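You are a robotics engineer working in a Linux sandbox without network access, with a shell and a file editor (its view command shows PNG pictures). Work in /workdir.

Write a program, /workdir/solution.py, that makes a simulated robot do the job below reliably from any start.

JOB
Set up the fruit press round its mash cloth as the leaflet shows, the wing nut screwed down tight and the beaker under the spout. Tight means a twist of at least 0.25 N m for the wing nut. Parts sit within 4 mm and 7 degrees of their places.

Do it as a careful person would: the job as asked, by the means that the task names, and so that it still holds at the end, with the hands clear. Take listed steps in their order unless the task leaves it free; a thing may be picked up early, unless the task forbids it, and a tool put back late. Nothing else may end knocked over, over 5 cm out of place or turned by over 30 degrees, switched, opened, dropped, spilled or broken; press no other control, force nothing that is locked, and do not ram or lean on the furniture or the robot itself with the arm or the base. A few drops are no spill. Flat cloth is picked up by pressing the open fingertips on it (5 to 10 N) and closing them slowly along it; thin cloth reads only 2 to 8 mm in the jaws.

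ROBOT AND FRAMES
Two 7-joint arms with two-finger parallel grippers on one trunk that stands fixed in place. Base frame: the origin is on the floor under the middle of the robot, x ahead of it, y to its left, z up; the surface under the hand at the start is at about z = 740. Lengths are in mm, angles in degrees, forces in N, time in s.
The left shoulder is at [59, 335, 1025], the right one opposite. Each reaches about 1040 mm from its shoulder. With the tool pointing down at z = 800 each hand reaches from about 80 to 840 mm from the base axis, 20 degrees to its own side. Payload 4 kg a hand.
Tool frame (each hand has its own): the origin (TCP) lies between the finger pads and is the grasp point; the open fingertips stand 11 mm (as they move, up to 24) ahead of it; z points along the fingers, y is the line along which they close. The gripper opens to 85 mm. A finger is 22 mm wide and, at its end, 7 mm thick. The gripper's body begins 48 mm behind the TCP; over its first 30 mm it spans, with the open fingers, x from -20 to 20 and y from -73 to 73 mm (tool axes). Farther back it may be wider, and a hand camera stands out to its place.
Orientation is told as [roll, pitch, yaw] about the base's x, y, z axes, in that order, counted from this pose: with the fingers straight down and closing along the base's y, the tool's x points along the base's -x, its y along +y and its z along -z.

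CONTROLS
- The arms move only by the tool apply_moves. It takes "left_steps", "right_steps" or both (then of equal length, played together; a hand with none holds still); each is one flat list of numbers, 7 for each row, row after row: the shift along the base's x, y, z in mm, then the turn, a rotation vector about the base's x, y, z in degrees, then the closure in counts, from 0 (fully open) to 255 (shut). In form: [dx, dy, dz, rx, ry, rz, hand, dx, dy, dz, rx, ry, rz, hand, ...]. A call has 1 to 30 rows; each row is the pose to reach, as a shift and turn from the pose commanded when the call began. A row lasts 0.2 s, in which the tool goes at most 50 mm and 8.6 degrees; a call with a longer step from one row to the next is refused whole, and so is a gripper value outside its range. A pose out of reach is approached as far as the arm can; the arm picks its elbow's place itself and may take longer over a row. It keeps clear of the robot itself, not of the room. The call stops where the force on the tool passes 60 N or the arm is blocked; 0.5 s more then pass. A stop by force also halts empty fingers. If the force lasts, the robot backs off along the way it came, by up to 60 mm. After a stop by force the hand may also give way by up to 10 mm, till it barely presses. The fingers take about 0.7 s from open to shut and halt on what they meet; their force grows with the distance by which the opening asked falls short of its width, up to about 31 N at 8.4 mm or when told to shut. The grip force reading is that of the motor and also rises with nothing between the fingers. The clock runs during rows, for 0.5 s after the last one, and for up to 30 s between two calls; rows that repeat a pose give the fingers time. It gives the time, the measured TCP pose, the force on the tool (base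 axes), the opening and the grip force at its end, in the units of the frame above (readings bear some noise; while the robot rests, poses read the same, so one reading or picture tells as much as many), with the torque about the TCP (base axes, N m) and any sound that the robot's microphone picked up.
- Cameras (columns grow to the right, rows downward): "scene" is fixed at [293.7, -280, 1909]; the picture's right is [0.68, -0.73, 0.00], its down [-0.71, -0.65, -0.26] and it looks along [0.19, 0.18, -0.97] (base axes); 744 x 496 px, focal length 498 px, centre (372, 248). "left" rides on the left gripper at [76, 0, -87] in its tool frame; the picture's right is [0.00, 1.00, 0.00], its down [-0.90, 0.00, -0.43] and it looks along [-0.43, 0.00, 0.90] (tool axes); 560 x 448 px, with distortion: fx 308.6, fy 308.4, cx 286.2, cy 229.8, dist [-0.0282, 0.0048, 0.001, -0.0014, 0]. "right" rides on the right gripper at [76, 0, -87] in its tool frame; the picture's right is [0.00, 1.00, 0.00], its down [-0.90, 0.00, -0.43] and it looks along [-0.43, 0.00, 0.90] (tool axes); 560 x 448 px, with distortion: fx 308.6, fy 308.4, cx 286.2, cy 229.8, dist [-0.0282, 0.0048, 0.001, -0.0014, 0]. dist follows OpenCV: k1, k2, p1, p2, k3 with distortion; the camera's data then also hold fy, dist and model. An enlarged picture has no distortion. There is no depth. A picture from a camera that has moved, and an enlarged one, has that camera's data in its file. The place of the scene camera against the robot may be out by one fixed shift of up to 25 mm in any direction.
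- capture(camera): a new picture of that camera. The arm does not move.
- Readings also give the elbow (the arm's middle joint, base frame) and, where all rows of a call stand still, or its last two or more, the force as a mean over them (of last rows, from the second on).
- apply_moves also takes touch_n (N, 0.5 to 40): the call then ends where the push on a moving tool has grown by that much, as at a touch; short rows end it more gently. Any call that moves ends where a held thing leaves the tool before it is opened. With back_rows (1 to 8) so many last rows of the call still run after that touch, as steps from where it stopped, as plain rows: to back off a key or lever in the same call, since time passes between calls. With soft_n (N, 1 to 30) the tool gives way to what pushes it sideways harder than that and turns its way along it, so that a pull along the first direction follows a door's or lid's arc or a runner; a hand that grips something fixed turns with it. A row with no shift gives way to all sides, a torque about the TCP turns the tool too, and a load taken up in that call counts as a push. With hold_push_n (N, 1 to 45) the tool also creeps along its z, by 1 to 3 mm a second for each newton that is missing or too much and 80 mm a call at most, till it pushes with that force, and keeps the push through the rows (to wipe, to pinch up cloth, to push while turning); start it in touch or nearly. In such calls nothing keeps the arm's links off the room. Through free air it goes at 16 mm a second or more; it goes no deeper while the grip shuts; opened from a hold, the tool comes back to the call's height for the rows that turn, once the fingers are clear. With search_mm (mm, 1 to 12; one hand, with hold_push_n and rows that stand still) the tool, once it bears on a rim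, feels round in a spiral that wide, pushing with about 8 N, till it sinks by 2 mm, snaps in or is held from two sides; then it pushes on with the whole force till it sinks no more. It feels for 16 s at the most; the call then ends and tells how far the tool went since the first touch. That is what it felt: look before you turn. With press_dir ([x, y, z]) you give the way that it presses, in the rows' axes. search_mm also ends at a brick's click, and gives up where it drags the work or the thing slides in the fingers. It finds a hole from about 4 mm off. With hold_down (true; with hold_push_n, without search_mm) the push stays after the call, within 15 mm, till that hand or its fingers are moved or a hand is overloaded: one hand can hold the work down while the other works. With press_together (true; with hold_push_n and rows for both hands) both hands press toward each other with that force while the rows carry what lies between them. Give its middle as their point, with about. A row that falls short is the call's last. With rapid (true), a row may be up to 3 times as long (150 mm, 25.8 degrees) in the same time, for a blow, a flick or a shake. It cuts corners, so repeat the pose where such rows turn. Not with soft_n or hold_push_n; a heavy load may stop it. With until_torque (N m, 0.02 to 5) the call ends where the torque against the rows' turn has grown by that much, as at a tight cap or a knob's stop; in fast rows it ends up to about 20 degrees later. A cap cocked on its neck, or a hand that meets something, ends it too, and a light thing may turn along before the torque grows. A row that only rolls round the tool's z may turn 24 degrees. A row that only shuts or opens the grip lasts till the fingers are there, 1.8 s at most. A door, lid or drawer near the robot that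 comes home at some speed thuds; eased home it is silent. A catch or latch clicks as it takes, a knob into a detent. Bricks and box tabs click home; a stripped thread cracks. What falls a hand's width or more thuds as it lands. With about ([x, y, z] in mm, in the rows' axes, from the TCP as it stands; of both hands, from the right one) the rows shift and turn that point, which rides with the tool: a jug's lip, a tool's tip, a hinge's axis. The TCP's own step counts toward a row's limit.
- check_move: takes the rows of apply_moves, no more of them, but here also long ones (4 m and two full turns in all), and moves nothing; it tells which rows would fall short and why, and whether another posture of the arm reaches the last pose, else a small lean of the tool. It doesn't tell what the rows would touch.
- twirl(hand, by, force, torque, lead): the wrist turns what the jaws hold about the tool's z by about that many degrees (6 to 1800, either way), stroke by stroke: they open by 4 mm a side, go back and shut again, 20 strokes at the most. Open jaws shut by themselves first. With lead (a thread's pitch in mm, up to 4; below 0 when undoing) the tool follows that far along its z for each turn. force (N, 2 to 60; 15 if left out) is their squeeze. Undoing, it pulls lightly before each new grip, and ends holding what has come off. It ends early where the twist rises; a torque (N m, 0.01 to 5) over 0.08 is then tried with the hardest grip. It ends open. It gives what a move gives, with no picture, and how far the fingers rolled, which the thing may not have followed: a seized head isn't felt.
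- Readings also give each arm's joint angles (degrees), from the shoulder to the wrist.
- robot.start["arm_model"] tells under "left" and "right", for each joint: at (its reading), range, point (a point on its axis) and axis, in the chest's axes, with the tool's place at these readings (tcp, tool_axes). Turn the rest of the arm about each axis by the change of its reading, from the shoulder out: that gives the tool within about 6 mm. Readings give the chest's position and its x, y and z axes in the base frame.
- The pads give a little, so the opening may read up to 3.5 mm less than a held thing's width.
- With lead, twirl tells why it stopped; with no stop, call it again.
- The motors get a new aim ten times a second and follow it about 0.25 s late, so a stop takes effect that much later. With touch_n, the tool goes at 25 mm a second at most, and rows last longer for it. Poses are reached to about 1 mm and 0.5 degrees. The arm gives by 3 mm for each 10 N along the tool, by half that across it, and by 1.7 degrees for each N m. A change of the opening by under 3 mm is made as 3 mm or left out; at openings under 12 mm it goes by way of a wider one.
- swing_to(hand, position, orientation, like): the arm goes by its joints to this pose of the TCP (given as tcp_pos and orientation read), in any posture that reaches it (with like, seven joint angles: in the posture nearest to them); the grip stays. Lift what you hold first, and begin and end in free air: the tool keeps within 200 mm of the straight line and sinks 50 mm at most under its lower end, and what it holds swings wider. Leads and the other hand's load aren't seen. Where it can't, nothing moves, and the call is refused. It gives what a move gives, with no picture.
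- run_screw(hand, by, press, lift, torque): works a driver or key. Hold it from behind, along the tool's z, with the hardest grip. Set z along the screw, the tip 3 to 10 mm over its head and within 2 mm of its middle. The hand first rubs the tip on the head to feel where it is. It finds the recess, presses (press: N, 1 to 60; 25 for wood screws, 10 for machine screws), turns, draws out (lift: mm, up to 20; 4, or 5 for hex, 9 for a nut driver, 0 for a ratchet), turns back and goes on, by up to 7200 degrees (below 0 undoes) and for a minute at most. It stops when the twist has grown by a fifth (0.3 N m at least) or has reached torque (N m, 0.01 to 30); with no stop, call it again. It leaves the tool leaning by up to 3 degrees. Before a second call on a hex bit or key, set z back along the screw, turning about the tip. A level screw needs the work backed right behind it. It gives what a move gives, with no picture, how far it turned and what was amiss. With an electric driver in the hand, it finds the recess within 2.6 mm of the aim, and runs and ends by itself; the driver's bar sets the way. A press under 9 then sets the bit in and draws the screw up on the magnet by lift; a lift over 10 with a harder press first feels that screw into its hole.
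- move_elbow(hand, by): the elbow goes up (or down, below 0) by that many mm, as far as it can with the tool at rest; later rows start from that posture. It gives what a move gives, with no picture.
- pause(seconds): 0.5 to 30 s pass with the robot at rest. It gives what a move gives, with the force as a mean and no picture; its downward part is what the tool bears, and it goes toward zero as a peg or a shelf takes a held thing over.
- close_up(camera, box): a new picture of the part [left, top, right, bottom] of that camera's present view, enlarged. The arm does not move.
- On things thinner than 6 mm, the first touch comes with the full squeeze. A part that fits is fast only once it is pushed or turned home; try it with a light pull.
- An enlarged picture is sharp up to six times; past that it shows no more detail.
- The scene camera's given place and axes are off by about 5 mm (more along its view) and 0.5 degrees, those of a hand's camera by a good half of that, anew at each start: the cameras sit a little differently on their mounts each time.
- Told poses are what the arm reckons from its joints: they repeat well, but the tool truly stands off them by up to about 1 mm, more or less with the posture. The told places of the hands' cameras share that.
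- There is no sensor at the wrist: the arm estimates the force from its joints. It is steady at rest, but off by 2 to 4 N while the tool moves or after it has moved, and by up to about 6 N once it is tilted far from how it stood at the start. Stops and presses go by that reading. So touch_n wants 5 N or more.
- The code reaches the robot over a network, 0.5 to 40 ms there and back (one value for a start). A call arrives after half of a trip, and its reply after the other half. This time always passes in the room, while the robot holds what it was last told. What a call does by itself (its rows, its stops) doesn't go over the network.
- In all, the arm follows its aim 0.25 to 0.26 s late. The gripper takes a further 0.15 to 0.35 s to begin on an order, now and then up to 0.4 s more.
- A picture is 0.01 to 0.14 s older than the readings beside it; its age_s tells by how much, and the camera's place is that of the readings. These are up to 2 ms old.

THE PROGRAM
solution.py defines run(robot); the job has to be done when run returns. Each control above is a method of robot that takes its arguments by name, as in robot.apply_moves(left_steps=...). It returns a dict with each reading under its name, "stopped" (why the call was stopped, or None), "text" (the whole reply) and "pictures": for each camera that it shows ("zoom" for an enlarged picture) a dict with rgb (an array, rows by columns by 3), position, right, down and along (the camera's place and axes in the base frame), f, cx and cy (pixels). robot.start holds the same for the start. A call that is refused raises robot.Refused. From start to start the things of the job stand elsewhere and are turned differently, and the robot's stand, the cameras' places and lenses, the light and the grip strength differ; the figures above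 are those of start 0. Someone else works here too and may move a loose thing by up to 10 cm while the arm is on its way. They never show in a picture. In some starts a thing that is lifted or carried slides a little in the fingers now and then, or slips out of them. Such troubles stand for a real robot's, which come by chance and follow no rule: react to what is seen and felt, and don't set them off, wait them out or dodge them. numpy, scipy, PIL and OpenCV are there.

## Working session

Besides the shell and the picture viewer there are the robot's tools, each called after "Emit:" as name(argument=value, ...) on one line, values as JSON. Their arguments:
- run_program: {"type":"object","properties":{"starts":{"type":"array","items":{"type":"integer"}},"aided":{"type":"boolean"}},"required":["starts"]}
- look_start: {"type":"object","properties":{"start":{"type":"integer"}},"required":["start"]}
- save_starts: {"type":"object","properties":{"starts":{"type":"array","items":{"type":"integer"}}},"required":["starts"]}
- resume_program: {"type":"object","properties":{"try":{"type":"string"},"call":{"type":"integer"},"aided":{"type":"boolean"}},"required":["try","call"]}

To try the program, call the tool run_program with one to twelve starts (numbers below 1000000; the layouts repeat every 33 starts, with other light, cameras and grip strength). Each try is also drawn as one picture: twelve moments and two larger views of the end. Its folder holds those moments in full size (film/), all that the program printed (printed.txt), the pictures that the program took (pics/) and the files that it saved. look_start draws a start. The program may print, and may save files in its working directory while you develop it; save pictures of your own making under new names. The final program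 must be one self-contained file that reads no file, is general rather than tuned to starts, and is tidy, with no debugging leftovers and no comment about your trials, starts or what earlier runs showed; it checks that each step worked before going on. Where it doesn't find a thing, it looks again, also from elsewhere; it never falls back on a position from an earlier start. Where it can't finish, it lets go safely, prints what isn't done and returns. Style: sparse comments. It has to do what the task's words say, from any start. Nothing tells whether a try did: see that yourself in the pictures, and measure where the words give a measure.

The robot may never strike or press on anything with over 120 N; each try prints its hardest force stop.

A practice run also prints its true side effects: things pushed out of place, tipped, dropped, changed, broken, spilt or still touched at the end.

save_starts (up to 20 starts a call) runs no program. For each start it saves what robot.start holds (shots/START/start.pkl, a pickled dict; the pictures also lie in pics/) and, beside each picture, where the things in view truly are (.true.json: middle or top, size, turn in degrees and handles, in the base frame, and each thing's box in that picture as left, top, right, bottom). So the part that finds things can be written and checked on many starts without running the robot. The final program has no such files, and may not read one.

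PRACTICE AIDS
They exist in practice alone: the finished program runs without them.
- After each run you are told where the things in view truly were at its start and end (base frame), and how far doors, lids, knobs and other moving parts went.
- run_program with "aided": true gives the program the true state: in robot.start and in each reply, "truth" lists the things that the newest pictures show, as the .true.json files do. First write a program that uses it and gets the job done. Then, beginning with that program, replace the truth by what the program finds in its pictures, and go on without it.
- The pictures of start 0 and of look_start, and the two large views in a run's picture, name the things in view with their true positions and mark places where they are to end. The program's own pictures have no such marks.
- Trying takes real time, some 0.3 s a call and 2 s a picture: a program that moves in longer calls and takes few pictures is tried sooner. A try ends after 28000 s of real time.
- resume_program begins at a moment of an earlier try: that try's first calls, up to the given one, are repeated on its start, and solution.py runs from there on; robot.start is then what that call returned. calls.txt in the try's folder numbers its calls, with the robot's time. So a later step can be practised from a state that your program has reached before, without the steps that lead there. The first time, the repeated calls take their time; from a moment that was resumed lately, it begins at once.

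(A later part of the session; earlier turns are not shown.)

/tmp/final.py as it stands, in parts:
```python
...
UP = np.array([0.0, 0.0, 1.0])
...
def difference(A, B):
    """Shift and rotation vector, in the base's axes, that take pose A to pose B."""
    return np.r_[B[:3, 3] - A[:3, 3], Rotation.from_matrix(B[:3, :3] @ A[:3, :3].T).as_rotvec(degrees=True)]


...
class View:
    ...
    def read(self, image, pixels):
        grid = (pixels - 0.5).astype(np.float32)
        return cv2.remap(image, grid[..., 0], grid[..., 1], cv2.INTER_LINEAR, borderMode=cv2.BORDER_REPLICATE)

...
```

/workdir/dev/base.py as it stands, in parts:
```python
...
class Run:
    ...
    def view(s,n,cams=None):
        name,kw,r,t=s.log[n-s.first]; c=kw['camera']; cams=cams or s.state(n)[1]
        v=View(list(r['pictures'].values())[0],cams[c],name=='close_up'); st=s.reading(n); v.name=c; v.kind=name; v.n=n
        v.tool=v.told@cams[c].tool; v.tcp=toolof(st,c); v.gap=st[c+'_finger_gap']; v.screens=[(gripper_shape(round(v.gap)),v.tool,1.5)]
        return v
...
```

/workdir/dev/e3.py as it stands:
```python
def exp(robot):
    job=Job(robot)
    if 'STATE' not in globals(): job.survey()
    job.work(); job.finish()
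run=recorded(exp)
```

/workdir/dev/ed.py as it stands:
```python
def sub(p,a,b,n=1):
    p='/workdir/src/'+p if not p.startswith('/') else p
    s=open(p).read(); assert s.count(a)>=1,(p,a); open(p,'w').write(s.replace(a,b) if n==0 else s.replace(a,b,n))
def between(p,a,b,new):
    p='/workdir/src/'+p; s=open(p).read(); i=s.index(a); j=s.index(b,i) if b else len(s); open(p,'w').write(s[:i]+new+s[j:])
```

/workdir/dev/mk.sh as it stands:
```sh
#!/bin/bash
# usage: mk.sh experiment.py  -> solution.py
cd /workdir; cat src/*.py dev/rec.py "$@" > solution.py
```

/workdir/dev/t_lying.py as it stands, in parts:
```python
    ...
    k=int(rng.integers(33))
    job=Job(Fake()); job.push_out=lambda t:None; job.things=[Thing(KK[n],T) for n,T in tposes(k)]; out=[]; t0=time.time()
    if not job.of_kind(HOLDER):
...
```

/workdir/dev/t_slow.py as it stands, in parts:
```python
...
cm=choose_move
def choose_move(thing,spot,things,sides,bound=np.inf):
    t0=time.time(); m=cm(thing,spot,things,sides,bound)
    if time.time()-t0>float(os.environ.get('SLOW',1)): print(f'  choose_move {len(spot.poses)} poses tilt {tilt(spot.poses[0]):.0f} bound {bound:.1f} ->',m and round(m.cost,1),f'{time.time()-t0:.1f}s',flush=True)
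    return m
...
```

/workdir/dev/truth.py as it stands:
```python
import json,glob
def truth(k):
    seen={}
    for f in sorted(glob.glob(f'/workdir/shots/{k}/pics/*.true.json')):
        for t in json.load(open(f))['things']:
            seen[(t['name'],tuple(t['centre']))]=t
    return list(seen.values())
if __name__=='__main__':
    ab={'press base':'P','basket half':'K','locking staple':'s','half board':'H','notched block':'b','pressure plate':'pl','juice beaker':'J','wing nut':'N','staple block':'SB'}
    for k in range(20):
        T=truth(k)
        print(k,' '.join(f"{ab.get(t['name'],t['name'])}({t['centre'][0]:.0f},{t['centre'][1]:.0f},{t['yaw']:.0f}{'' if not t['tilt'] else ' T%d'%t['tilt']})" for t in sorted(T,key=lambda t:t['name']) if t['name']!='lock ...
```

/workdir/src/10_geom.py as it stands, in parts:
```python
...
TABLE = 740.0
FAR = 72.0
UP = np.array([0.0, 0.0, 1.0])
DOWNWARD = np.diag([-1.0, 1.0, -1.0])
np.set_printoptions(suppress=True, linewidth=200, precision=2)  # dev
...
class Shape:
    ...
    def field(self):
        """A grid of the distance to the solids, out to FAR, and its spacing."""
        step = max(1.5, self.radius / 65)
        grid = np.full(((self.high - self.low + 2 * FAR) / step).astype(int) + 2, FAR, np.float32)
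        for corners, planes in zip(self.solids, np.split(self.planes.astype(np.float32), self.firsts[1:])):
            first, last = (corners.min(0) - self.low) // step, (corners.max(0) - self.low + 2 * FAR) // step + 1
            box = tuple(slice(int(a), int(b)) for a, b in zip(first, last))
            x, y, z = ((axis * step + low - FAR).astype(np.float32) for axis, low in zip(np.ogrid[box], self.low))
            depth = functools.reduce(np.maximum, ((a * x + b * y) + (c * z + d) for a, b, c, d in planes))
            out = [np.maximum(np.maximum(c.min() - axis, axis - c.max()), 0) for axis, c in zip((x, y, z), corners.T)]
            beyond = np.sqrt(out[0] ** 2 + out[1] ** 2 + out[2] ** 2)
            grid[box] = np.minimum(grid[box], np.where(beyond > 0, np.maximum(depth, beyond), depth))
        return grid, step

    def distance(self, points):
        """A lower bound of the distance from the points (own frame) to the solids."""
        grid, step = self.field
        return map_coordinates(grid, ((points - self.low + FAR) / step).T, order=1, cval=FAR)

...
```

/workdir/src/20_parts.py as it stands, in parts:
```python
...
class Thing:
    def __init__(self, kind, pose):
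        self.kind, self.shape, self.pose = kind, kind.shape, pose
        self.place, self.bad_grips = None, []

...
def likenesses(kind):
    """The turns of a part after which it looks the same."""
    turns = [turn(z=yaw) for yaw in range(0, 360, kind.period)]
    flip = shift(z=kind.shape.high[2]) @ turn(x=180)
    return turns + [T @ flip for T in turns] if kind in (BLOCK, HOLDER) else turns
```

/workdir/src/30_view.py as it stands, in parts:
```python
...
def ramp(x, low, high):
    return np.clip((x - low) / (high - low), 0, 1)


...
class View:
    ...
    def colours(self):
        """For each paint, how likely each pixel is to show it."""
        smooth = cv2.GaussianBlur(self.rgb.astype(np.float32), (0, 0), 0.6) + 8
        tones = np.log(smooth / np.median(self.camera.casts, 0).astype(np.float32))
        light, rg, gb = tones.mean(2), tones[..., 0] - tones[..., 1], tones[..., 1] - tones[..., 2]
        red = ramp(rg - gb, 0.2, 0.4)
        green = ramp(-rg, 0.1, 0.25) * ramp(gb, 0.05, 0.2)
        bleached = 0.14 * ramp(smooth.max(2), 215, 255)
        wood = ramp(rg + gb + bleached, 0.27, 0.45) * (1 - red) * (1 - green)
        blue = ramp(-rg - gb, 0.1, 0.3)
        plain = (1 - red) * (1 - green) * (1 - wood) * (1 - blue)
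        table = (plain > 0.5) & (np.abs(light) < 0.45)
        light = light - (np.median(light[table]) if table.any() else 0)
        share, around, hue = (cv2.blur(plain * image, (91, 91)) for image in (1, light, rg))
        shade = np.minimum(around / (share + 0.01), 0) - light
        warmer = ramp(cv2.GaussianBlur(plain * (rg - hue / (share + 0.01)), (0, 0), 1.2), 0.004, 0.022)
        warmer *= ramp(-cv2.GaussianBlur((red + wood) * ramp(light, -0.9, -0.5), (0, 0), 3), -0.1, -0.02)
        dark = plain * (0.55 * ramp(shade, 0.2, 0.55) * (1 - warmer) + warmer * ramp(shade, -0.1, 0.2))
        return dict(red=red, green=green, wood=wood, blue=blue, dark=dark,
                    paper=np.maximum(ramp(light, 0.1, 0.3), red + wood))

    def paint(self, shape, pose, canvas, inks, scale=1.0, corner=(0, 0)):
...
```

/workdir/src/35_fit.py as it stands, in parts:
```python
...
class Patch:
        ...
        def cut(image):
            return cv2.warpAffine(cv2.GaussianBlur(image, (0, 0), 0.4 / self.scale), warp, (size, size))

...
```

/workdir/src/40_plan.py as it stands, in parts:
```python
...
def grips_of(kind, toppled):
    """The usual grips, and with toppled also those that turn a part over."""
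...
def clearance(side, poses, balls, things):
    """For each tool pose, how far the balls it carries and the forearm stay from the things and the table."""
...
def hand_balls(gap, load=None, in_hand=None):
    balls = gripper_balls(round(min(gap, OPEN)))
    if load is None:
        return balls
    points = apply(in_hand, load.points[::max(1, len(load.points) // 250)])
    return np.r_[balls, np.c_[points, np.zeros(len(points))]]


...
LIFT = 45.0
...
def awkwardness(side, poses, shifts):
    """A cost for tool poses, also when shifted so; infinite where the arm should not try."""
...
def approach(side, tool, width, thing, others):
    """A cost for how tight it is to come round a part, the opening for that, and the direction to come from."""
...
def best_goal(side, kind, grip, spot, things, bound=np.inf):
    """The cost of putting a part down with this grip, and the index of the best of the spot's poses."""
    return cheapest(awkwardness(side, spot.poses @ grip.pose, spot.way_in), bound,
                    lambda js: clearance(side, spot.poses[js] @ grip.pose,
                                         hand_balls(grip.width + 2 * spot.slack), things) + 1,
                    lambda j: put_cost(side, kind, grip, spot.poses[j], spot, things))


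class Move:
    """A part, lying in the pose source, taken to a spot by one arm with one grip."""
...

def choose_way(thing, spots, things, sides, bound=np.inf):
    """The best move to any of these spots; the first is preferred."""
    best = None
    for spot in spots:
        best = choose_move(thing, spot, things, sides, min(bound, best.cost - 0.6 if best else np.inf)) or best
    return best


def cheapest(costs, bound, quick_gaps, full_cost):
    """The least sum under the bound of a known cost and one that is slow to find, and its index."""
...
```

```bash
cd /workdir; cp -r src keep/src_044; cat > /tmp/e.py <<'EOF'
exec(open('/workdir/dev/ed.py').read())
sub('20_parts.py',"self.place, self.bad_grips = None, []","self.place, self.bad_grips, self.takes = None, [], {}")
between('40_plan.py','def choose_move(','def choose_way(','''def best_take(side, grip, thing, things):
    """The cost of taking a part with this grip, and the best of its like poses; kept while nothing moves."""
    known = thing.takes.setdefault(np.array([other.pose for other in things]).tobytes(), {})
    if (side, grip) not in known:
        sources = thing.pose @ np.array(likenesses(thing.kind))
        tools, others = sources @ grip.pose, [other for other in things if other is not thing]
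        cost, index = cheapest(awkwardness(side, tools, [LIFT * UP]), np.inf,
                               lambda js: clearance(side, tools[js], hand_balls(grip.width + 9), others),
                               lambda j: approach(side, tools[j], grip.width, thing, others)[0])
        known[side, grip] = cost, sources[index or 0]
    return known[side, grip]


def choose_move(thing, spot, things, sides, bound=np.inf):
    """The best way to bring a thing to a spot in one go, or None; sides maps each arm's side to an extra cost."""
    grips = grips_of(thing.kind, thing.toppled or Thing(thing.kind, spot.poses[0]).toppled)
    poses = np.array([grip.pose for grip in grips])
    sources = thing.pose @ np.array(likenesses(thing.kind))
    others = [other for other in things if other is not thing]
    downward = [((ends[:, 2, :3] @ poses[:, :3, 2].T) < -0.3).any(0) for ends in (sources, spot.poses)]
    queue = []
    for side, extra in sides.items():
        usable = np.flatnonzero(np.all(downward, axis=0))
        take = awkwardness(side, sources[:, None] @ poses[usable], [LIFT * UP]).min(0)
        usable, take = usable[np.isfinite(take)], take[np.isfinite(take)]
        put = awkwardness(side, spot.poses[:, None] @ poses[usable], spot.way_in).min(0)
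        for k in np.flatnonzero(np.isfinite(put)):
            grip = grips[usable[k]]
            failures = sum(np.abs(difference(old, grip.pose)).max() < 10 for old in thing.bad_grips)
            cost = extra + grip.cost + 1.5 * failures
            queue.append((cost + take[k] + put[k], cost, side, grip))
    best = None
    for least, cost, side, grip in sorted(queue, key=lambda entry: entry[0]):
        if least >= bound:
            break
        take, source = best_take(side, grip, thing, things)
        if cost + take < bound:
            cost += take + best_goal(side, thing.kind, grip, spot, others, bound - cost - take)[0]
            if cost < bound:
                best, bound = Move(cost, thing, side, grip, source, spot), cost - 0.1
    return best


''')
EOF
python /tmp/e.py; grep -n "def best_take" -A50 src/40_plan.py | head -70; timeout 400 python dev/t_slow.py /tmp/slow1.pkl 300 2>&1 | cut -c1-170 | tail -40
```

```text
267:def best_take(side, grip, thing, things):
268-    """The cost of taking a part with this grip, and the best of its like poses; kept while nothing moves."""
269-    known = thing.takes.setdefault(np.array([other.pose for other in things]).tobytes(), {})
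270-    if (side, grip) not in known:
271-        sources = thing.pose @ np.array(likenesses(thing.kind))
272-        tools, others = sources @ grip.pose, [other for other in things if other is not thing]
273-        cost, index = cheapest(awkwardness(side, tools, [LIFT * UP]), np.inf,
274-                               lambda js: clearance(side, tools[js], hand_balls(grip.width + 9), others),
275-                               lambda j: approach(side, tools[j], grip.width, thing, others)[0])
276-        known[side, grip] = cost, sources[index or 0]
277-    return known[side, grip]
278-
279-
280-def choose_move(thing, spot, things, sides, bound=np.inf):
281-    """The best way to bring a thing to a spot in one go, or None; sides maps each arm's side to an extra cost."""
282-    grips = grips_of(thing.kind, thing.toppled or Thing(thing.kind, spot.poses[0]).toppled)
283-    poses = np.array([grip.pose for grip in grips])
284-    sources = thing.pose @ np.array(likenesses(thing.kind))
285-    others = [other for other in things if other is not thing]
286-    downward = [((ends[:, 2, :3] @ poses[:, :3, 2].T) < -0.3).any(0) for ends in (sources, spot.poses)]
287-    queue = []
288-    for side, extra in sides.items():
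289-        usable = np.flatnonzero(np.all(downward, axis=0))
290-        take = awkwardness(side, sources[:, None] @ poses[usable], [LIFT * UP]).min(0)
291-        usable, take = usable[np.isfinite(take)], take[np.isfinite(take)]
292-        put = awkwardness(side, spot.poses[:, None] @ poses[usable], spot.way_in).min(0)
293-        for k in np.flatnonzero(np.isfinite(put)):
294-            grip = grips[usable[k]]
295-            failures = sum(np.abs(difference(old, grip.pose)).max() < 10 for old in thing.bad_grips)
296-            cost = extra + grip.cost + 1.5 * failures
297-            queue.append((cost + take[k] + put[k], cost, side, grip))
298-    best = None
299-    for least, cost, side, grip in sorted(queue, key=lambda entry: entry[0]):
300-        if least >= bound:
301-            break
302-        take, source = best_take(side, grip, thing, things)
303-        if cost + take < bound:
304-            cost += take + best_goal(side, thing.kind, grip, spot, others, bound - cost - take)[0]
305-            if cost < bound:
306-                best, bound = Move(cost, thing, side, grip, source, spot), cost - 0.1
307-    return best
308-
309-
310-def choose_way(thing, spots, things, sides, bound=np.inf):
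311-    """The best move to any of these spots; the first is preferred."""
312-    best = None
313-    for spot in spots:
314-        best = choose_move(thing, spot, things, sides, min(bound, best.cost - 0.6 if best else np.inf)) or best
315-    return best
316-
317-
  choose_move 120 poses tilt 0 bound inf -> None 1.7s
push False
Setback('the lower block could not be taken to its place from where it lay')
total 15.442755460739136
         5104808 function calls (5104799 primitive calls) in 15.443 seconds

   Ordered by: cumulative time
   List reduced from 263 to 18 due to restriction <18>

   ncalls  tottime  percall  cumtime  percall filename:lineno(function)
        1    0.000    0.000   15.443   15.443 /workdir/src/80_job.py:16(choose)
      324    0.010    0.000    9.862    0.030 /workdir/dev/t_slow.py:10(choose_move)
      324    0.716    0.002    9.848    0.030 /workdir/src/40_plan.py:280(choose_move)
        2    0.000    0.000    8.647    4.324 /workdir/src/80_job.py:42(stand_up)
        5    0.002    0.000    6.851    1.370 /workdir/src/40_plan.py:391(choose_detour)
     1442    1.577    0.001    6.660    0.005 /workdir/src/40_plan.py:76(clearance)
        1    0.000    0.000    5.518    5.518 /workdir/dev/t_slow.py:5(<lambda>)
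        1    0.008    0.008    5.518    5.518 /workdir/src/40_plan.py:356(choose_push)
     2548    0.514    0.000    5.074    0.002 /workdir/src/40_plan.py:199(awkwardness)
     5782    0.367    0.000    4.442    0.001 /workdir/src/25_hand.py:79(strain)
    11733    0.293    0.000    4.189    0.000 /workdir/src/10_geom.py:163(distance)
        1    0.000    0.000    4.045    4.045 /workdir/src/80_job.py:64(better_way)
     7224    1.946    0.000    4.009    0.001 /workdir/src/25_hand.py:61(posture)
   230049    0.327    0.000    3.911    0.000 /workdir/src/40_plan.py:267(best_take)
     1214    0.007    0.000    2.221    0.002 /workdir/src/40_plan.py:318(cheapest)
     1214    0.006    0.000    2.195    0.002 /workdir/src/40_plan.py:274(<lambda>)
    11733    2.038    0.000    2.038    0.000 {built-in method scipy.ndimage._nd_image.geometric_transform}
```

```bash
cd /workdir; sed -i 's/job.push_out=lambda t:None;/job.push_out=lambda t:out.append("push" if choose_push(t,job.things,job.table) else "nopush");/' dev/t_lying.py; (timeout 560 python dev/t_lying.py 11 block:sideB block:sideB block:sideB block:side block:side block:back block:upB nut:side nut:sideB > /tmp/p1.txt 2>&1 &) ; timeout 560 python dev/t_lying.py 12 nut:tips staple:side staple:sideB staple:side plate:upB beaker:lying basket:back basket:face board:upB > /tmp/p2.txt 2>&1; sleep 5; cat /tmp/p1.txt /tmp/p2.txt
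```

```text
block sideB 4 [-74.  82.] nopush NONE 23s
block sideB 4 [-78.  87.] bed:L3.1/0>0w80 stand:L5.5/42>48w80 PLACE:L0.8/4>4w14 46s
block sideB 28 [ 101. -103.] stand:L5.5/30>60w80 PLACE:L0.8/4>4w14 3s
block sideB 12 [-88.  73.] bed:L1.4/24>24w20 stand:R5.3/66>24w80 PLACE:L0.8/4>4w14 42s
block sideB 7 [  36. -103.] bed:L5.2/20>20w20 stand:L5.1/66>24w80 *PLACE:L0.8/4>4w14 *PLACE:L0.8/4>4w14 PLACE:R1.0/16>16w14 52s
block sideB 4 [ -59. -147.] stand:L5.6/66>24w80 PLACE:L0.8/4>4w14 5s
nut tips 20 [ 482. -159.] bed:R1.2/3>38w79 stand:L3.5/26>64w79 PLACE:L0.2/8>8w27.2 16s
nut tips 8 [ 882. -354.] bed:R2.4/47>6w79 stand:R3.7/26>64w79 PLACE:L0.3/8>8w27.2 14s
nut tips 21 [ 560. -323.] bed:R1.2/3>38w79 stand:L3.6/42>48w79 PLACE:R0.6/16>16w27.2 12s
staple side 3 [ 638. -348.] bed:R1.8/0>0w30 PLACE:R5.7/48>42w30 7s
staple side 11 [ 618. -288.] bed:R2.3/0>0w30 stand:L6.0/48>42w30 PLACE:R0.8/8>8w30 26s
staple side 13 [ 645. -204.] bed:R1.7/0>0w30 PLACE:R5.6/48>42w30 6s
staple sideB 31 [  94. -121.] bed:L1.4/6>6w30 PLACE:L5.3/66>24w30 7s
staple sideB 26 [-58.  86.] push NONE 10s
staple sideB 26 [-88.  74.] stand:L7.4/48>42w30 PLACE:R0.6/8>8w30 1s
staple side 15 [ 695. -229.] PLACE:R6.7/36>54w30 0s
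staple side 32 [ 651. -315.] bed:R2.7/0>0w30 PLACE:L5.6/48>42w30 5s
staple side 2 [ 644. -229.] bed:R1.5/6>6w30 stand:R5.4/66>24w30 PLACE:R0.5/8>8w30 22s
plate upB 18 [ -79. -127.] PLACE:R0.5/8>8w30 1s
plate upB 17 [ -43. -117.] PLACE:R1.5/24>24w30 1s
plate upB 10 [ 41. -93.] push NONE 12s
beaker lying 0 [ 627. -319.] stand:R3.2/66>24w50 PLACE:L0.7/24>24w50 2s
beaker lying 15 [ 359. -196.] stand:R3.3/49>40w50 PLACE:R0.7/24>24w50 3s
beaker lying 2 [ 892. -370.] bed:R1.1/31>17w50 stand:R3.5/29>64w50 PLACE:L1.4/16>16w50 33s
basket back 8 [604. 430.] stand:L3.4/29>64w7 PLACE:L1.5/24>24w7 1s
basket back 0 [617. 226.] stand:L3.4/29>64w7 PLACE:L1.9/24>24w7 0s
basket back 5 [732. 344.] stand:L3.4/29>64w7 PLACE:L1.6/24>24w7 0s
basket face 26 [669. 341.] stand:L5.0/60>40w8.5 PLACE:L0.7/24>24w7 1s
basket face 7 [679. 437.] stand:L4.7/60>40w8.5 PLACE:L0.7/24>24w7 0s
basket face 15 [696. 367.] stand:L4.7/60>40w8.5 PLACE:L0.6/24>24w7 1s
board upB 10 [ -17. -145.] PLACE:R1.5/8>8w14 1s
board upB 10 [  72. -145.] PLACE:L1.5/8>8w14 1s
board upB 11 [71. 88.] push NONE 7s
```

```bash
cd /workdir; cp /tmp/last_11.pkl /tmp/slow2.pkl; cat /tmp/p1.txt | tail -n +8; ps aux | grep t_lying | head -3; grep -n "\.tones\|\.colours\|\.field" src/*.py dev/base.py dev/rec.py
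```

```text
block sideB 11 [ -94. -146.] bed:R0.6/8>8w20 stand:L5.5/30>60w80 *PLACE:R0.8/4>4w14 PLACE:L0.8/4>4w14 39s
agent     6407  0.0  0.0   7696  3300 ?        S    11:41   0:00 timeout 560 python dev/t_lying.py 11 block:sideB block:sideB block:sideB block:side block:side block:back block:upB nut:side nut:sideB
agent     6455  0.0  0.0   4320  2688 ?        S    11:45   0:00 grep t_lying
src/10_geom.py:165:        grid, step = self.field
src/30_view.py:39:        self.tones = cv2.GaussianBlur(self.rgb.astype(np.float32) + 4, (0, 0), 0.8)
src/30_view.py:112:        tones = sum(self.read(self.tones, grid + s * along[:, None]) for s in (-1.5, 0, 1.5)) / 3
src/30_view.py:118:            dx, dy = (cv2.Sobel(np.sqrt(self.tones), cv2.CV_32F, *order) / 8 for order in ((1, 0), (0, 1)))
src/30_view.py:186:        marked = (self.colours[paint] * free > 0.5).astype(np.uint8)
src/35_fit.py:147:        self.maps = {paint: cut(view.colours[paint] * free) for paint in kind.paints}
src/35_fit.py:361:        total, count = total + free * (2 * view.read(view.colours["paper"], pixels) - 1), count + free
src/60_scene.py:145:            if self.missing(STAPLE) and self.colours_of(views, staple)[0] > 0.15:
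src/60_scene.py:149:        if self.colours_of(views, thing)[1] < 0.5:
src/60_scene.py:153:            return self.colours_of(views, thing)[0] > 0.7 * least
src/60_scene.py:155:        note(f"  still there? {thing.kind.name} e{fit:.2f} c{self.colours_of(views, thing)[0]:.2f}")  # dev
src/60_scene.py:156:        return fit > 0.68 or fit > min(1.7 * least, 0.56) and fit * self.colours_of(views, thing)[0] > 0.7 * least
src/60_scene.py:229:        colours, shown = self.colours_of(views, thing)
src/70_handle.py:29:        colours, shown = self.colours_of(views, thing)
```

```bash
cd /workdir; python dev/t_mem.py 043_start50 > /tmp/m0.txt; cat > /tmp/e.py <<'EOF'
exec(open('/workdir/dev/ed.py').read())
sub('10_geom.py',"FAR = 72.0\n","FAR = 72.0\nFINE = 128  # lengths and tones that fill large arrays are kept as whole multiples of 1 / FINE\n")
sub('10_geom.py',"astype(int) + 2, FAR, np.float32)","astype(int) + 2, FINE * FAR, np.int16)")
sub('10_geom.py',"""            out = [np.maximum(np.maximum(c.min() - axis, axis - c.max()), 0) for axis, c in zip((x, y, z), corners.T)]
""","""            out = [np.maximum(np.maximum(c.min() - axis, axis - c.max()), 0)
                   for axis, c in zip((x, y, z), corners.astype(np.float32).T)]
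""")
sub('10_geom.py',"np.minimum(grid[box], np.where(beyond > 0, np.maximum(depth, beyond), depth))","np.minimum(grid[box], FINE * np.maximum(depth, beyond, out=depth, where=beyond > 0))")
sub('10_geom.py',"return map_coordinates(grid, ((points - self.low + FAR) / step).T, order=1, cval=FAR)","return map_coordinates(grid, ((points - self.low + FAR) / step).T, float, order=1, cval=FINE * FAR) / FINE")
sub('30_view.py',"self.tones = cv2.GaussianBlur(self.rgb.astype(np.float32) + 4, (0, 0), 0.8)","self.tones = (FINE * cv2.GaussianBlur(self.rgb.astype(np.float32) + 4, (0, 0), 0.8)).astype(np.uint16)")
sub('30_view.py',"tones = sum(self.read(self.tones, grid + s * along[:, None]) for s in (-1.5, 0, 1.5)) / 3","tones = sum(self.read(self.tones, grid + s * along[:, None]) / np.float32(FINE) for s in (-1.5, 0, 1.5)) / 3")
sub('30_view.py',"            dx, dy = (cv2.Sobel(np.sqrt(self.tones), cv2.CV_32F, *order) / 8 for order in ((1, 0), (0, 1)))","            roots = np.sqrt(self.tones / np.float32(FINE))\n            dx, dy = (cv2.Sobel(roots, cv2.CV_32F, *order) / 8 for order in ((1, 0), (0, 1)))")
sub('30_view.py','"""For each paint, how likely each pixel is to show it."""','"""For each paint, how likely (out of FINE) each pixel is to show it."""')
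sub('30_view.py',"""        return dict(red=red, green=green, wood=wood, blue=blue, dark=dark,
                    paper=np.maximum(ramp(light, 0.1, 0.3), red + wood))
""","""        odds = dict(red=red, green=green, wood=wood, blue=blue, dark=dark,
                    paper=np.maximum(ramp(light, 0.1, 0.3), red + wood))
        return {paint: np.round(FINE * image).astype(np.uint8) for paint, image in odds.items()}

    def colour(self, paint):
        return self.colours[paint] / np.float32(FINE)
""")
sub('30_view.py',"self.colours[paint] * free > 0.5","self.colour(paint) * free > 0.5")
sub('35_fit.py',"cut(view.colours[paint] * free)","cut(view.colour(paint) * free)")
sub('35_fit.py','view.colours["paper"]','view.colour("paper")')
EOF
python /tmp/e.py; python dev/t_mem.py 043_start50 > /tmp/m1.txt; paste /tmp/m0.txt /tmp/m1.txt | cut -c1-150; grep -h "^tones\|^fields" /tmp/m1.txt
```

```text
start 10	start 10
loaded 92	loaded 92
views 149 149	views 130 130
find 217 217 1	find 169 169 1
calibrate 270 298 4	calibrate 226 256 3
find_leaflet 309 309 5	find_leaflet 236 256 4
find 338 405 17	find 236 293 18
find 349 425 19	find 242 293 20
find 359 425 21	find 264 293 23
find 368 426 22	find 252 293 23
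find 375 426 23	find 264 293 25
find 384 430 24	find 275 295 25
find 391 439 28	find 263 295 30
calibrate 391 439 31	calibrate 271 295 34
end 391 439	end 271 295
tones 40 edges 53 colours 80 {'red': dtype('float32'), 'green': dtype('float32'), 'wood': dtype('float32'), 'blue': dtype('float32'), 'dark': dtype('f
fields 87 434 439	fields 43 266 295
press base [662.38  32.89 739.93] -92.64	press base [662.38  32.89 739.93] -92.64
leaflet [ 859.1  -255.17  740.22] 3.2	leaflet [ 859.1  -255.17  740.22] 3.2
basket half [741.51 252.06 740.3 ] -99.11	basket half [741.51 252.06 740.3 ] -99.11
basket half [695.57 429.23 740.31] -118.12	basket half [695.57 429.23 740.31] -118.12
staple block [ 724.01 -197.9   740.08] 99.59	staple block [ 724.01 -197.9   740.08] 99.59
half board [502.68 409.36 740.04] -79.46	half board [502.68 409.36 740.04] -79.46
half board [578.18 218.89 740.05] 134.17	half board [578.18 218.89 740.05] 134.17
pressure plate [ 612.63 -233.54  739.78] -9.44	pressure plate [ 612.63 -233.54  739.78] -9.07
notched block [ 497.41 -357.58  739.99] 65.49	notched block [ 497.41 -357.58  739.99] 65.49
notched block [ 670.74 -390.6   740.02] 19.47	notched block [ 670.74 -390.6   740.02] 19.47
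notched block [ 792.53 -151.52  739.95] 73.34	notched block [ 792.53 -151.52  739.94] 73.34
notched block [862.27  73.82 740.09] 146.97	notched block [862.27  73.82 740.09] 146.97
beaker [ 485.43 -206.14  740.24] -1.06	beaker [ 485.43 -206.14  740.24] -1.11
wing nut [ 783.15 -396.44  739.95] 92.54	wing nut [ 783.15 -396.44  739.95] 92.54
staple [ 729.53 -229.69  770.37] 99.59	staple [ 729.53 -229.69  770.37] 99.59
staple [ 718.87 -166.58  770.37] 99.59	staple [ 718.87 -166.58  770.37] 99.59
tones 20 edges 53 colours 20 {'red': dtype('uint8'), 'green': dtype('uint8'), 'wood': dtype('uint8'), 'blue': dtype('uint8'), 'dark': dtype('uint8'), 'paper': dtype('uint8')}
fields 43 266 295
```

```bash
cd /workdir; pkill -f t_lying; cat /tmp/p1.txt | tail -n +9; cat dev/t_plan.py; timeout 500 python dev/t_plan.py 0 5 9 14 21 26 30 2>&1 | cut -c1-260
```

```text
block sideB 2 [ -69. -149.] stand:R6.1/30>60w80 *PLACE:L0.8/4>4w14 PLACE:L0.8/4>4w14 7s
block side 19 [ 362. -164.] stand:L5.5/30>60w80 PLACE:L0.8/4>4w14 5s
block side 32 [ 418. -251.] stand:L5.5/30>60w80 *PLACE:R0.8/4>4w14 PLACE:L0.8/4>4w14 5s
block side 6 [ 583. -210.] stand:L5.8/30>60w80 PLACE:L0.8/4>4w14 4s
block side 22 [ 442. -422.] stand:R5.5/36>54w80 PLACE:L0.8/4>4w14 3s
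block side 3 [ 451. -202.] stand:L5.5/30>60w80 *PLACE:R1.0/16>16w14 PLACE:L0.9/8>8w14 5s
block side 5 [ 763. -244.] stand:R5.3/66>24w80 PLACE:R0.8/4>4w14 4s
block back 27 [ 721. -400.] stand:R3.7/54>36w14 PLACE:R0.8/12>12w14 10s
block back 21 [ 630. -253.] stand:R3.3/70>20w14 *PLACE:L0.8/4>4w14 PLACE:L0.9/8>8w14 10s
block back 14 [ 698. -251.] stand:R3.7/42>48w14 *PLACE:L0.9/8>8w14 PLACE:L0.9/4>4w14 10s
block upB 17 [-92.  67.] push NONE 16s
block upB 32 [  87. -126.] PLACE:R0.9/8>8w14 2s
block upB 30 [97. 76.] PLACE:R1.6/4>4w14 2s
nut side 18 [ 591. -446.] bed:R0.1/4>4w18 stand:R3.8/26>64w79 PLACE:R0.6/8>8w27.2 7s
nut side 16 [ 524. -582.] stand:R3.8/34>56w79 PLACE:R0.3/8>8w27.2 0s
nut side 4 [ 789. -101.] bed:R0.7/22>22w79 stand:R3.6/26>64w79 PLACE:L1.8/32>32w27.2 4s
exec(open('/workdir/dev/base.py').read())
import types
class Fake:
    start={f'{s}_{k}':v for s in SIDES for k,v in (('tcp_pos',[400,0,1000]),('orientation',[0,0,0]))}
def leaf(k):
    return []
for k in map(int,sys.argv[1:]):
    job=Job(Fake()); job.things=[Thing(KK[n],T) for n,T in tposes(k)]; out=[]; t0=time.time()
    if not job.of_kind(HOLDER):
        a,b=job.of_kind(STAPLE); job.things.append(Thing(HOLDER,shift(*(a.pose[:2,3]+b.pose[:2,3])/2,TABLE)@turn(z=heading(a.pose))))
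    job.table=outline_of(job.things)
    while job.next_places() and len(out)<25:
        P=job.next_places()
        try: m=job.choose(P)
        except Setback as e:
            out.append(f'{P[0].name[:5]}:NONE'); c=[t for t in job.of_kind(P[0].kind) if not t.place]
            if not c: c=[Thing(P[0].kind,np.eye(4))]; job.things+=c
            c[0].place=P[0]; c[0].pose=job.base.pose@P[0].pose; continue
        t=m.thing; j=best_goal(m.side,t.kind,m.grip,m.spot,[x for x in job.things if x is not t])[1]
        t.pose=m.spot.poses[j]; t.place=m.spot.place; T=t.pose@m.grip.pose
        out.append(f"{t.place.name[:3] if t.place else 'VIA'}:{'L' if m.side>0 else 'R'}{m.cost:.1f}/{180-tilt(T):.0f}"+(f'w{m.grip.width}' if m.grip.width in(6,80) else ''))
    sp=job.choose_spanner()
    print(k,' '.join(out),f'span {sp.lean} {sp.cost:.1f} {time.time()-t0:.0f}s',flush=True)
0 bas:R0.4/24 bas:L0.7/24 sta:R0.6/8 sta:R2.2/16 hal:R1.5/8 hal:L1.6/8 low:R0.8/4 low:R1.7/24 upp:L0.8/12 upp:R0.9/4 pre:R0.8/16 win:R0.6/16 bea:R0.7/24 span 12 0.4 17s
5 bas:L0.5/24 bas:L1.8/24 sta:R0.5/8 sta:R1.7/16 hal:L1.5/8 hal:R1.5/8 low:R0.8/4 low:R1.1/16 upp:R0.8/4 upp:L0.9/8 pre:R0.5/8 win:R0.4/8 bea:R0.7/24 span 10 0.3 16s
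9 bas:L0.4/24 bas:L0.9/24 sta:R0.8/8 sta:L2.7/24 sta:R0.8/8 hal:L1.8/8 hal:R1.9/16 low:L1.4/24 low:R3.5/40 upp:L0.9/12 upp:R1.6/16 pre:R1.3/24 win:R0.9/24 bea:R0.7/24 span 20 1.2 17s
14 bas:L0.7/24 bas:L0.7/24 sta:R0.4/8 sta:L1.1/16 hal:L1.5/8 hal:L1.6/8 low:L0.8/4 low:L1.0/16 upp:R0.9/12 upp:L1.4/16 pre:L0.8/16 win:L2.1/32 bea:R0.7/24 span 6 0.1 18s
21 bas:L0.5/24 bas:L1.3/24 sta:R0.5/8 sta:L0.7/16 hal:L1.5/8 hal:L1.5/8 low:L0.8/4 low:L0.9/12 upp:R0.9/4 upp:R1.0/16 pre:R0.8/16 win:R0.6/16 bea:R0.7/24 span 6 0.1 14s
26 bas:L0.6/24 bas:L0.9/24 sta:R0.4/8 sta:R0.6/8 hal:R1.5/8 hal:L1.5/8 low:R0.8/4 low:R0.8/4 upp:L0.8/4 upp:R0.8/4 pre:R0.3/8 win:R0.3/8 bea:R2.4/8 span 0 0.0 21s
30 bas:L0.7/24 bas:L0.8/32 sta:R0.4/8 sta:R0.6/8 hal:L1.6/8 hal:R1.9/16 low:L0.8/4 low:R0.8/4 upp:R0.9/12 upp:L1.2/24 pre:R0.3/8 win:R0.2/8 bea:R0.7/24 span 0 0.0 15s
```

```bash
cd /workdir; dev/mk.sh dev/e3.py; cp -r src keep/src_045
```

```text
(no output)
```

Emit:
run_program(starts=[113,116,100,101,102,103,104,105])

```text
start 113: the program ran to its end; ended at 759 s after 402 calls; force stops 0; side effects: none; picture: runs/044_start113/film.png
truly, at the start (base frame, mm): press base middle [603.0, 80.0, 863.0], turned -90.0 degrees; basket half middle [697.0, 277.0, 786.0], turned 84.0 degrees; locking staple middle [637.0, -148.0, 767.0], turned -91.0 degrees; basket half middle [658.0, 469.0, 786.0], turned 152.0 degrees; locking staple middle [635.0, -212.0, 767.0], turned -91.0 degrees; half board middle [496.0, 310.0, 753.0], turned 8.0 degrees; half board middle [466.0, 448.0, 753.0], turned -116.0 degrees; notched block middle [447.0, -124.0, 750.0], turned 98.0 degrees; notched block middle [711.0, -174.0, 750.0], turned -48.0 degrees; notched block middle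 [558.0, -172.0, 750.0], turned 30.0 degrees; notched block middle [630.0, -76.0, 750.0], turned 20.0 degrees; pressure plate middle [449.0, -284.0, 750.0], turned -111.0 degrees; juice beaker middle [662.0, -331.0, 766.0], turned 45.0 degrees; wing nut middle [487.0, -370.0, 755.0], turned -7.0 degrees; staple block middle [636.0, -180.0, 755.0], turned -91.0 degrees
truly, at the end (base frame, mm): press base middle [602.0, 80.0, 863.0], turned -90.0 degrees; basket half middle [630.0, 113.0, 864.0], turned 89.0 degrees; locking staple middle [706.0, 80.0, 899.0], turned -90.0 degrees; basket half middle [631.0, 47.0, 864.0], turned -90.0 degrees; locking staple middle [554.0, 80.0, 899.0], turned -89.0 degrees; half board middle [631.0, 52.0, 901.0], turned -90.0 degrees; half board middle [630.0, 108.0, 901.0], turned 90.0 degrees; notched block middle [607.0, 80.0, 918.0], turned 90.0 degrees; notched block middle [630.0, 56.0, 932.0], turned 0.0 degrees; notched block middle [630.0, 104.0, 932.0], turned 0.0 degrees; notched block middle [654.0, 80.0, 918.0], turned -90.0 degrees; pressure plate middle [630.0, 80.0, 952.0], turned -82.0 degrees; juice beaker middle [504.0, 80.0, 780.0], turned -83.0 degrees; wing nut middle [630.0, 80.0, 977.0], turned -111.0 degrees
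The fruit press is set up.
MB 297 calls 402 real time 822 cpu 81

start 116: the program ran to its end; ended at 808 s after 446 calls; force stops 0; side effects: none; picture: runs/044_start116/film.png
truly, at the start (base frame, mm): press base middle [635.0, 33.0, 863.0], turned -93.0 degrees; basket half middle [736.0, 219.0, 786.0], turned -99.0 degrees; locking staple middle [719.0, -167.0, 767.0], turned -80.0 degrees; basket half middle [680.0, 399.0, 786.0], turned -118.0 degrees; locking staple middle [730.0, -230.0, 767.0], turned -80.0 degrees; half board middle [559.0, 238.0, 753.0], turned 134.0 degrees; half board middle [508.0, 381.0, 753.0], turned -79.0 degrees; notched block middle [498.0, -358.0, 750.0], turned 65.0 degrees; notched block middle [793.0, -153.0, 750.0], turned -107.0 degrees; notched block middle [862.0, 73.0, 750.0], turned 147.0 degrees; notched block middle [671.0, -391.0, 750.0], turned 19.0 degrees; pressure plate middle [613.0, -235.0, 750.0], turned -89.0 degrees; juice beaker middle [486.0, -207.0, 766.0], turned 32.0 degrees; wing nut middle [783.0, -397.0, 755.0], turned -88.0 degrees; staple block middle [724.0, -199.0, 755.0], turned -80.0 degrees
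truly, at the end (base frame, mm): press base middle [635.0, 33.0, 863.0], turned -93.0 degrees; basket half middle [662.0, -1.0, 864.0], turned -92.0 degrees; locking staple middle [739.0, 29.0, 899.0], turned -93.0 degrees; basket half middle [665.0, 64.0, 864.0], turned 87.0 degrees; locking staple middle [587.0, 36.0, 899.0], turned -93.0 degrees; half board middle [664.0, 60.0, 901.0], turned 87.0 degrees; half board middle [662.0, 4.0, 901.0], turned -92.0 degrees; notched block middle [687.0, 31.0, 918.0], turned 87.0 degrees; notched block middle [664.0, 56.0, 932.0], turned 178.0 degrees; notched block middle [662.0, 7.0, 932.0], turned 178.0 degrees; notched block middle [639.0, 33.0, 918.0], turned 87.0 degrees; pressure plate middle [663.0, 31.0, 951.0], turned 171.0 degrees; juice beaker middle [537.0, 38.0, 780.0], turned -14.0 degrees; wing nut middle [663.0, 32.0, 976.0], turned -44.0 degrees
Setback: the beaker cannot be put there as it is held
The fruit press is set up.
MB 299 calls 446 real time 856 cpu 78

start 100: the program ran to its end; ended at 889 s after 488 calls; force stops 0; side effects: none; picture: runs/044_start100/film.png
truly, at the start (base frame, mm): press base middle [754.0, -4.0, 863.0], turned 168.0 degrees; basket half middle [670.0, 256.0, 786.0], turned 82.0 degrees; locking staple middle [730.0, -227.0, 767.0], turned -92.0 degrees; basket half middle [652.0, 428.0, 786.0], turned -21.0 degrees; locking staple middle [728.0, -291.0, 767.0], turned -92.0 degrees; half board middle [524.0, 150.0, 753.0], turned -88.0 degrees; half board middle [518.0, 367.0, 753.0], turned 174.0 degrees; notched block middle [525.0, 10.0, 750.0], turned -15.0 degrees; notched block middle [790.0, -280.0, 750.0], turned 109.0 degrees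; notched block middle [475.0, -203.0, 750.0], turned -76.0 degrees; notched block middle [585.0, -391.0, 750.0], turned -67.0 degrees; pressure plate middle [664.0, -494.0, 750.0], turned 96.0 degrees; juice beaker middle [566.0, -283.0, 766.0], turned 135.0 degrees; wing nut middle [553.0, -146.0, 755.0], turned 127.0 degrees
truly, at the end (base frame, mm): press base middle [714.0, 54.0, 863.0], turned 166.0 degrees; basket half middle [740.0, 20.0, 864.0], turned -14.0 degrees; locking staple middle [689.0, -46.0, 899.0], turned -14.0 degrees; basket half middle [676.0, 36.0, 864.0], turned 165.0 degrees; locking staple middle [726.0, 101.0, 899.0], turned -12.0 degrees; half board middle [734.0, 21.0, 901.0], turned -15.0 degrees; half board middle [680.0, 34.0, 901.0], turned 165.0 degrees; notched block middle [732.0, 22.0, 932.0], turned 76.0 degrees; notched block middle [685.0, 33.0, 932.0], turned -103.0 degrees; notched block middle [714.0, 51.0, 918.0], turned -14.0 degrees; notched block middle [702.0, 5.0, 918.0], turned 165.0 degrees; pressure plate middle [707.0, 28.0, 952.0], turned 50.0 degrees; juice beaker middle [739.0, 150.0, 780.0], turned 126.0 degrees; wing nut middle [707.0, 28.0, 977.0], turned 142.0 degrees
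Setback: the staple could not be taken to its place from where it lay
The fruit press is set up.
MB 310 calls 488 real time 897 cpu 90

start 101: the program ran to its end; ended at 754 s after 407 calls; force stops 0; side effects: none; picture: runs/044_start101/film.png
truly, at the start (base frame, mm): press base middle [516.0, 35.0, 863.0], turned 91.0 degrees; basket half middle [599.0, 227.0, 786.0], turned 94.0 degrees; locking staple middle [603.0, -146.0, 767.0], turned -117.0 degrees; basket half middle [442.0, 443.0, 786.0], turned -15.0 degrees; locking staple middle [574.0, -203.0, 767.0], turned -117.0 degrees; half board middle [408.0, 237.0, 753.0], turned -5.0 degrees; half board middle [607.0, 417.0, 753.0], turned -121.0 degrees; notched block middle [399.0, -132.0, 750.0], turned -153.0 degrees; notched block middle [730.0, -102.0, 750.0], turned -68.0 degrees; notched block middle [535.0, -416.0, 750.0], turned -131.0 degrees; notched block middle [453.0, -191.0, 750.0], turned 11.0 degrees; pressure plate middle [454.0, -289.0, 750.0], turned 59.0 degrees; juice beaker middle [735.0, -333.0, 766.0], turned 54.0 degrees; wing nut middle [611.0, -306.0, 755.0], turned -90.0 degrees; staple block middle [588.0, -175.0, 755.0], turned -117.0 degrees
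truly, at the end (base frame, mm): press base middle [516.0, 35.0, 863.0], turned 91.0 degrees; basket half middle [488.0, 67.0, 864.0], turned 91.0 degrees; locking staple middle [565.0, 36.0, 899.0], turned -87.0 degrees; basket half middle [490.0, 1.0, 864.0], turned -89.0 degrees; locking staple middle [413.0, 33.0, 899.0], turned -88.0 degrees; half board middle [490.0, 6.0, 901.0], turned -89.0 degrees; half board middle [488.0, 62.0, 901.0], turned 91.0 degrees; notched block middle [465.0, 33.0, 918.0], turned -89.0 degrees; notched block middle [490.0, 10.0, 932.0], turned 2.0 degrees; notched block middle [487.0, 58.0, 932.0], turned 1.0 degrees; notched block middle [513.0, 34.0, 918.0], turned 92.0 degrees; pressure plate middle [489.0, 34.0, 952.0], turned -86.0 degrees; juice beaker middle [616.0, 38.0, 780.0], turned 64.0 degrees; wing nut middle [489.0, 34.0, 977.0], turned -66.0 degrees
The fruit press is set up.
MB 297 calls 407 real time 821 cpu 80

start 102: the program ran to its end; ended at 748 s after 403 calls; force stops 0; side effects: none; picture: runs/044_start102/film.png
truly, at the start (base frame, mm): press base middle [643.0, 11.0, 863.0], turned -89.0 degrees; basket half middle [722.0, 201.0, 786.0], turned -82.0 degrees; locking staple middle [646.0, -183.0, 767.0], turned -127.0 degrees; basket half middle [754.0, 351.0, 786.0], turned 38.0 degrees; locking staple middle [608.0, -233.0, 767.0], turned -127.0 degrees; half board middle [450.0, -38.0, 753.0], turned 12.0 degrees; half board middle [497.0, 303.0, 753.0], turned 75.0 degrees; notched block middle [481.0, -145.0, 750.0], turned 178.0 degrees; notched block middle [530.0, -217.0, 750.0], turned -71.0 degrees; notched block middle [499.0, -321.0, 750.0], turned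 131.0 degrees; notched block middle [732.0, -372.0, 750.0], turned 24.0 degrees; pressure plate middle [539.0, -425.0, 750.0], turned -24.0 degrees; juice beaker middle [854.0, -68.0, 766.0], turned -165.0 degrees; wing nut middle [629.0, -302.0, 755.0], turned 5.0 degrees; staple block middle [627.0, -208.0, 755.0], turned -127.0 degrees
truly, at the end (base frame, mm): press base middle [643.0, 11.0, 863.0], turned -89.0 degrees; basket half middle [671.0, -22.0, 864.0], turned -88.0 degrees; locking staple middle [746.0, 14.0, 899.0], turned -89.0 degrees; basket half middle [670.0, 44.0, 864.0], turned 91.0 degrees; locking staple middle [594.0, 9.0, 899.0], turned 90.0 degrees; half board middle [671.0, -17.0, 901.0], turned -89.0 degrees; half board middle [670.0, 38.0, 901.0], turned 91.0 degrees; notched block middle [694.0, 11.0, 918.0], turned 91.0 degrees; notched block middle [647.0, 11.0, 918.0], turned -89.0 degrees; notched block middle [670.0, 35.0, 932.0], turned -178.0 degrees; notched block middle [671.0, -13.0, 932.0], turned 1.0 degrees; pressure plate middle [671.0, 11.0, 951.0], turned 113.0 degrees; juice beaker middle [545.0, 8.0, 780.0], turned 152.0 degrees; wing nut middle [670.0, 11.0, 976.0], turned -41.0 degrees
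The fruit press is set up.
MB 297 calls 403 real time 811 cpu 76

start 103: the program ran to its end; ended at 729 s after 400 calls; force stops 0; side effects: none; picture: runs/044_start103/film.png
truly, at the start (base frame, mm): press base middle [625.0, 104.0, 863.0], turned -92.0 degrees; basket half middle [642.0, 345.0, 786.0], turned 94.0 degrees; locking staple middle [695.0, -103.0, 767.0], turned -90.0 degrees; basket half middle [613.0, 536.0, 786.0], turned -7.0 degrees; locking staple middle [695.0, -167.0, 767.0], turned -90.0 degrees; half board middle [446.0, 305.0, 753.0], turned -25.0 degrees; half board middle [454.0, 551.0, 753.0], turned -60.0 degrees; notched block middle [458.0, -56.0, 750.0], turned -6.0 degrees; notched block middle [512.0, -245.0, 750.0], turned -24.0 degrees; notched block middle [773.0, -224.0, 750.0], turned 45.0 degrees; notched block middle [608.0, -104.0, 750.0], turned -110.0 degrees; pressure plate middle [643.0, -306.0, 750.0], turned -169.0 degrees; juice beaker middle [531.0, -160.0, 766.0], turned 4.0 degrees; wing nut middle [774.0, -81.0, 755.0], turned 141.0 degrees
truly, at the end (base frame, mm): press base middle [625.0, 104.0, 863.0], turned -92.0 degrees; basket half middle [654.0, 136.0, 864.0], turned 87.0 degrees; locking staple middle [728.0, 100.0, 899.0], turned -90.0 degrees; basket half middle [652.0, 70.0, 864.0], turned -92.0 degrees; locking staple middle [577.0, 106.0, 899.0], turned -91.0 degrees; half board middle [654.0, 131.0, 901.0], turned 88.0 degrees; half board middle [652.0, 75.0, 901.0], turned -92.0 degrees; notched block middle [629.0, 104.0, 918.0], turned -92.0 degrees; notched block middle [677.0, 103.0, 918.0], turned -92.0 degrees; notched block middle [652.0, 80.0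, 932.0], turned -1.0 degrees; notched block middle [654.0, 127.0, 932.0], turned -2.0 degrees; pressure plate middle [653.0, 103.0, 952.0], turned 123.0 degrees; juice beaker middle [527.0, 108.0, 780.0], turned 43.0 degrees; wing nut middle [652.0, 103.0, 977.0], turned 164.0 degrees
The fruit press is set up.
MB 303 calls 400 real time 792 cpu 77

start 104: the program ran to its end; ended at 3382 s after 1129 calls; force stops 0; side effects: none; picture: runs/044_start104/film.png
truly, at the start (base frame, mm): press base middle [612.0, -41.0, 863.0], turned -94.0 degrees; basket half middle [603.0, 150.0, 786.0], turned -87.0 degrees; locking staple middle [578.0, -217.0, 767.0], turned -103.0 degrees; basket half middle [716.0, 306.0, 786.0], turned -44.0 degrees; locking staple middle [564.0, -280.0, 767.0], turned -103.0 degrees; half board middle [387.0, 118.0, 753.0], turned -16.0 degrees; half board middle [495.0, 364.0, 753.0], turned -136.0 degrees; notched block middle [416.0, -199.0, 750.0], turned 64.0 degrees; notched block middle [668.0, -269.0, 750.0], turned -62.0 degrees; notched block middle [490.0, -243.0, 750.0], turned 133.0 degrees; notched block middle [378.0, -520.0, 750.0], turned 100.0 degrees; pressure plate middle [516.0, -497.0, 750.0], turned 67.0 degrees; juice beaker middle [424.0, -394.0, 766.0], turned -14.0 degrees; wing nut middle [617.0, -531.0, 755.0], turned 74.0 degrees; staple block middle [571.0, -248.0, 755.0], turned -103.0 degrees
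truly, at the end (base frame, mm): press base middle [612.0, -41.0, 863.0], turned -94.0 degrees; basket half middle [641.0, -10.0, 864.0], turned 87.0 degrees; locking staple middle [715.0, -46.0, 899.0], turned -84.0 degrees; basket half middle [639.0, -75.0, 864.0], turned -93.0 degrees; locking staple middle [564.0, -39.0, 899.0], turned -85.0 degrees; half board middle [639.0, -69.0, 901.0], turned -95.0 degrees; half board middle [642.0, -14.0, 901.0], turned 84.0 degrees; notched block middle [642.0, -19.0, 932.0], turned 175.0 degrees; notched block middle [675.0, -147.0, 761.0], turned 33.0 degrees; notched block middle [664.0, -44.0, 918.0], turned 86.0 degrees; notched block middle [617.0, -40.0, 918.0], turned 87.0 degrees; pressure plate middle [516.0, -497.0, 750.0], turned 67.0 degrees; juice beaker middle [424.0, -394.0, 766.0], turned -14.0 degrees; wing nut middle [617.0, -531.0, 755.0], turned 74.0 degrees
Setback: the basket half did not come up
Setback: the basket half is not where it was
Setback: the arm was stopped: stopped in row 6 (left hand): the held thing left the tool; the commanded pose is now the measured one
Setback: the arm was stopped: stopped in row 17 (right hand): the held thing left the tool; the commanded pose is now the measured one
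Setback: the notched block is not where it was
Setback: no upper block is in sight
Setback: no upper block is in sight
Setback: no upper block is in sight
Setback: no upper block is in sight
Setback: no upper block is in sight
Setback: no upper block is in sight
Not done: upper block, pressure plate, wing nut, beaker, tightening the wing nut
MB 804 calls 1129 real time 3544 cpu 1386

start 105: the program ran to its end; ended at 832 s after 438 calls; force stops 0; side effects: none; picture: runs/044_start105/film.png
truly, at the start (base frame, mm): press base middle [545.0, 83.0, 863.0], turned -92.0 degrees; basket half middle [719.0, 313.0, 786.0], turned -60.0 degrees; locking staple middle [634.0, -130.0, 767.0], turned -81.0 degrees; basket half middle [698.0, 508.0, 786.0], turned -16.0 degrees; locking staple middle [644.0, -193.0, 767.0], turned -81.0 degrees; half board middle [395.0, 297.0, 753.0], turned -175.0 degrees; half board middle [522.0, 458.0, 753.0], turned 156.0 degrees; notched block middle [379.0, -102.0, 750.0], turned -88.0 degrees; notched block middle [553.0, -179.0, 750.0], turned -178.0 degrees; notched block middle [486.0, -103.0, 750.0], turned -19.0 degrees; notched block middle [561.0, -316.0, 750.0], turned -82.0 degrees; pressure plate middle [396.0, -221.0, 750.0], turned -82.0 degrees; juice beaker middle [735.0, -111.0, 766.0], turned 164.0 degrees; wing nut middle [457.0, -323.0, 755.0], turned -58.0 degrees
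truly, at the end (base frame, mm): press base middle [545.0, 83.0, 863.0], turned -92.0 degrees; basket half middle [574.0, 115.0, 864.0], turned 88.0 degrees; locking staple middle [650.0, 80.0, 899.0], turned -91.0 degrees; basket half middle [573.0, 49.0, 864.0], turned -92.0 degrees; locking staple middle [498.0, 85.0, 899.0], turned -91.0 degrees; half board middle [574.0, 110.0, 901.0], turned 88.0 degrees; half board middle [572.0, 54.0, 901.0], turned -92.0 degrees; notched block middle [598.0, 81.0, 918.0], turned -92.0 degrees; notched block middle [574.0, 105.0, 932.0], turned 178.0 degrees; notched block middle [550.0, 83.0, 918.0], turned 88.0 degrees; notched block middle [572.0, 58.0, 932.0], turned 178.0 degrees; pressure plate middle [573.0, 81.0, 952.0], turned -125.0 degrees; juice beaker middle [447.0, 87.0, 780.0], turned -165.0 degrees; wing nut middle [573.0, 82.0, 977.0], turned -88.0 degrees
Setback: the arm was stopped: stopped in row 8 (right hand): the held thing left the tool; the commanded pose is now the measured one
The fruit press is set up.
MB 299 calls 438 real time 886 cpu 91
```

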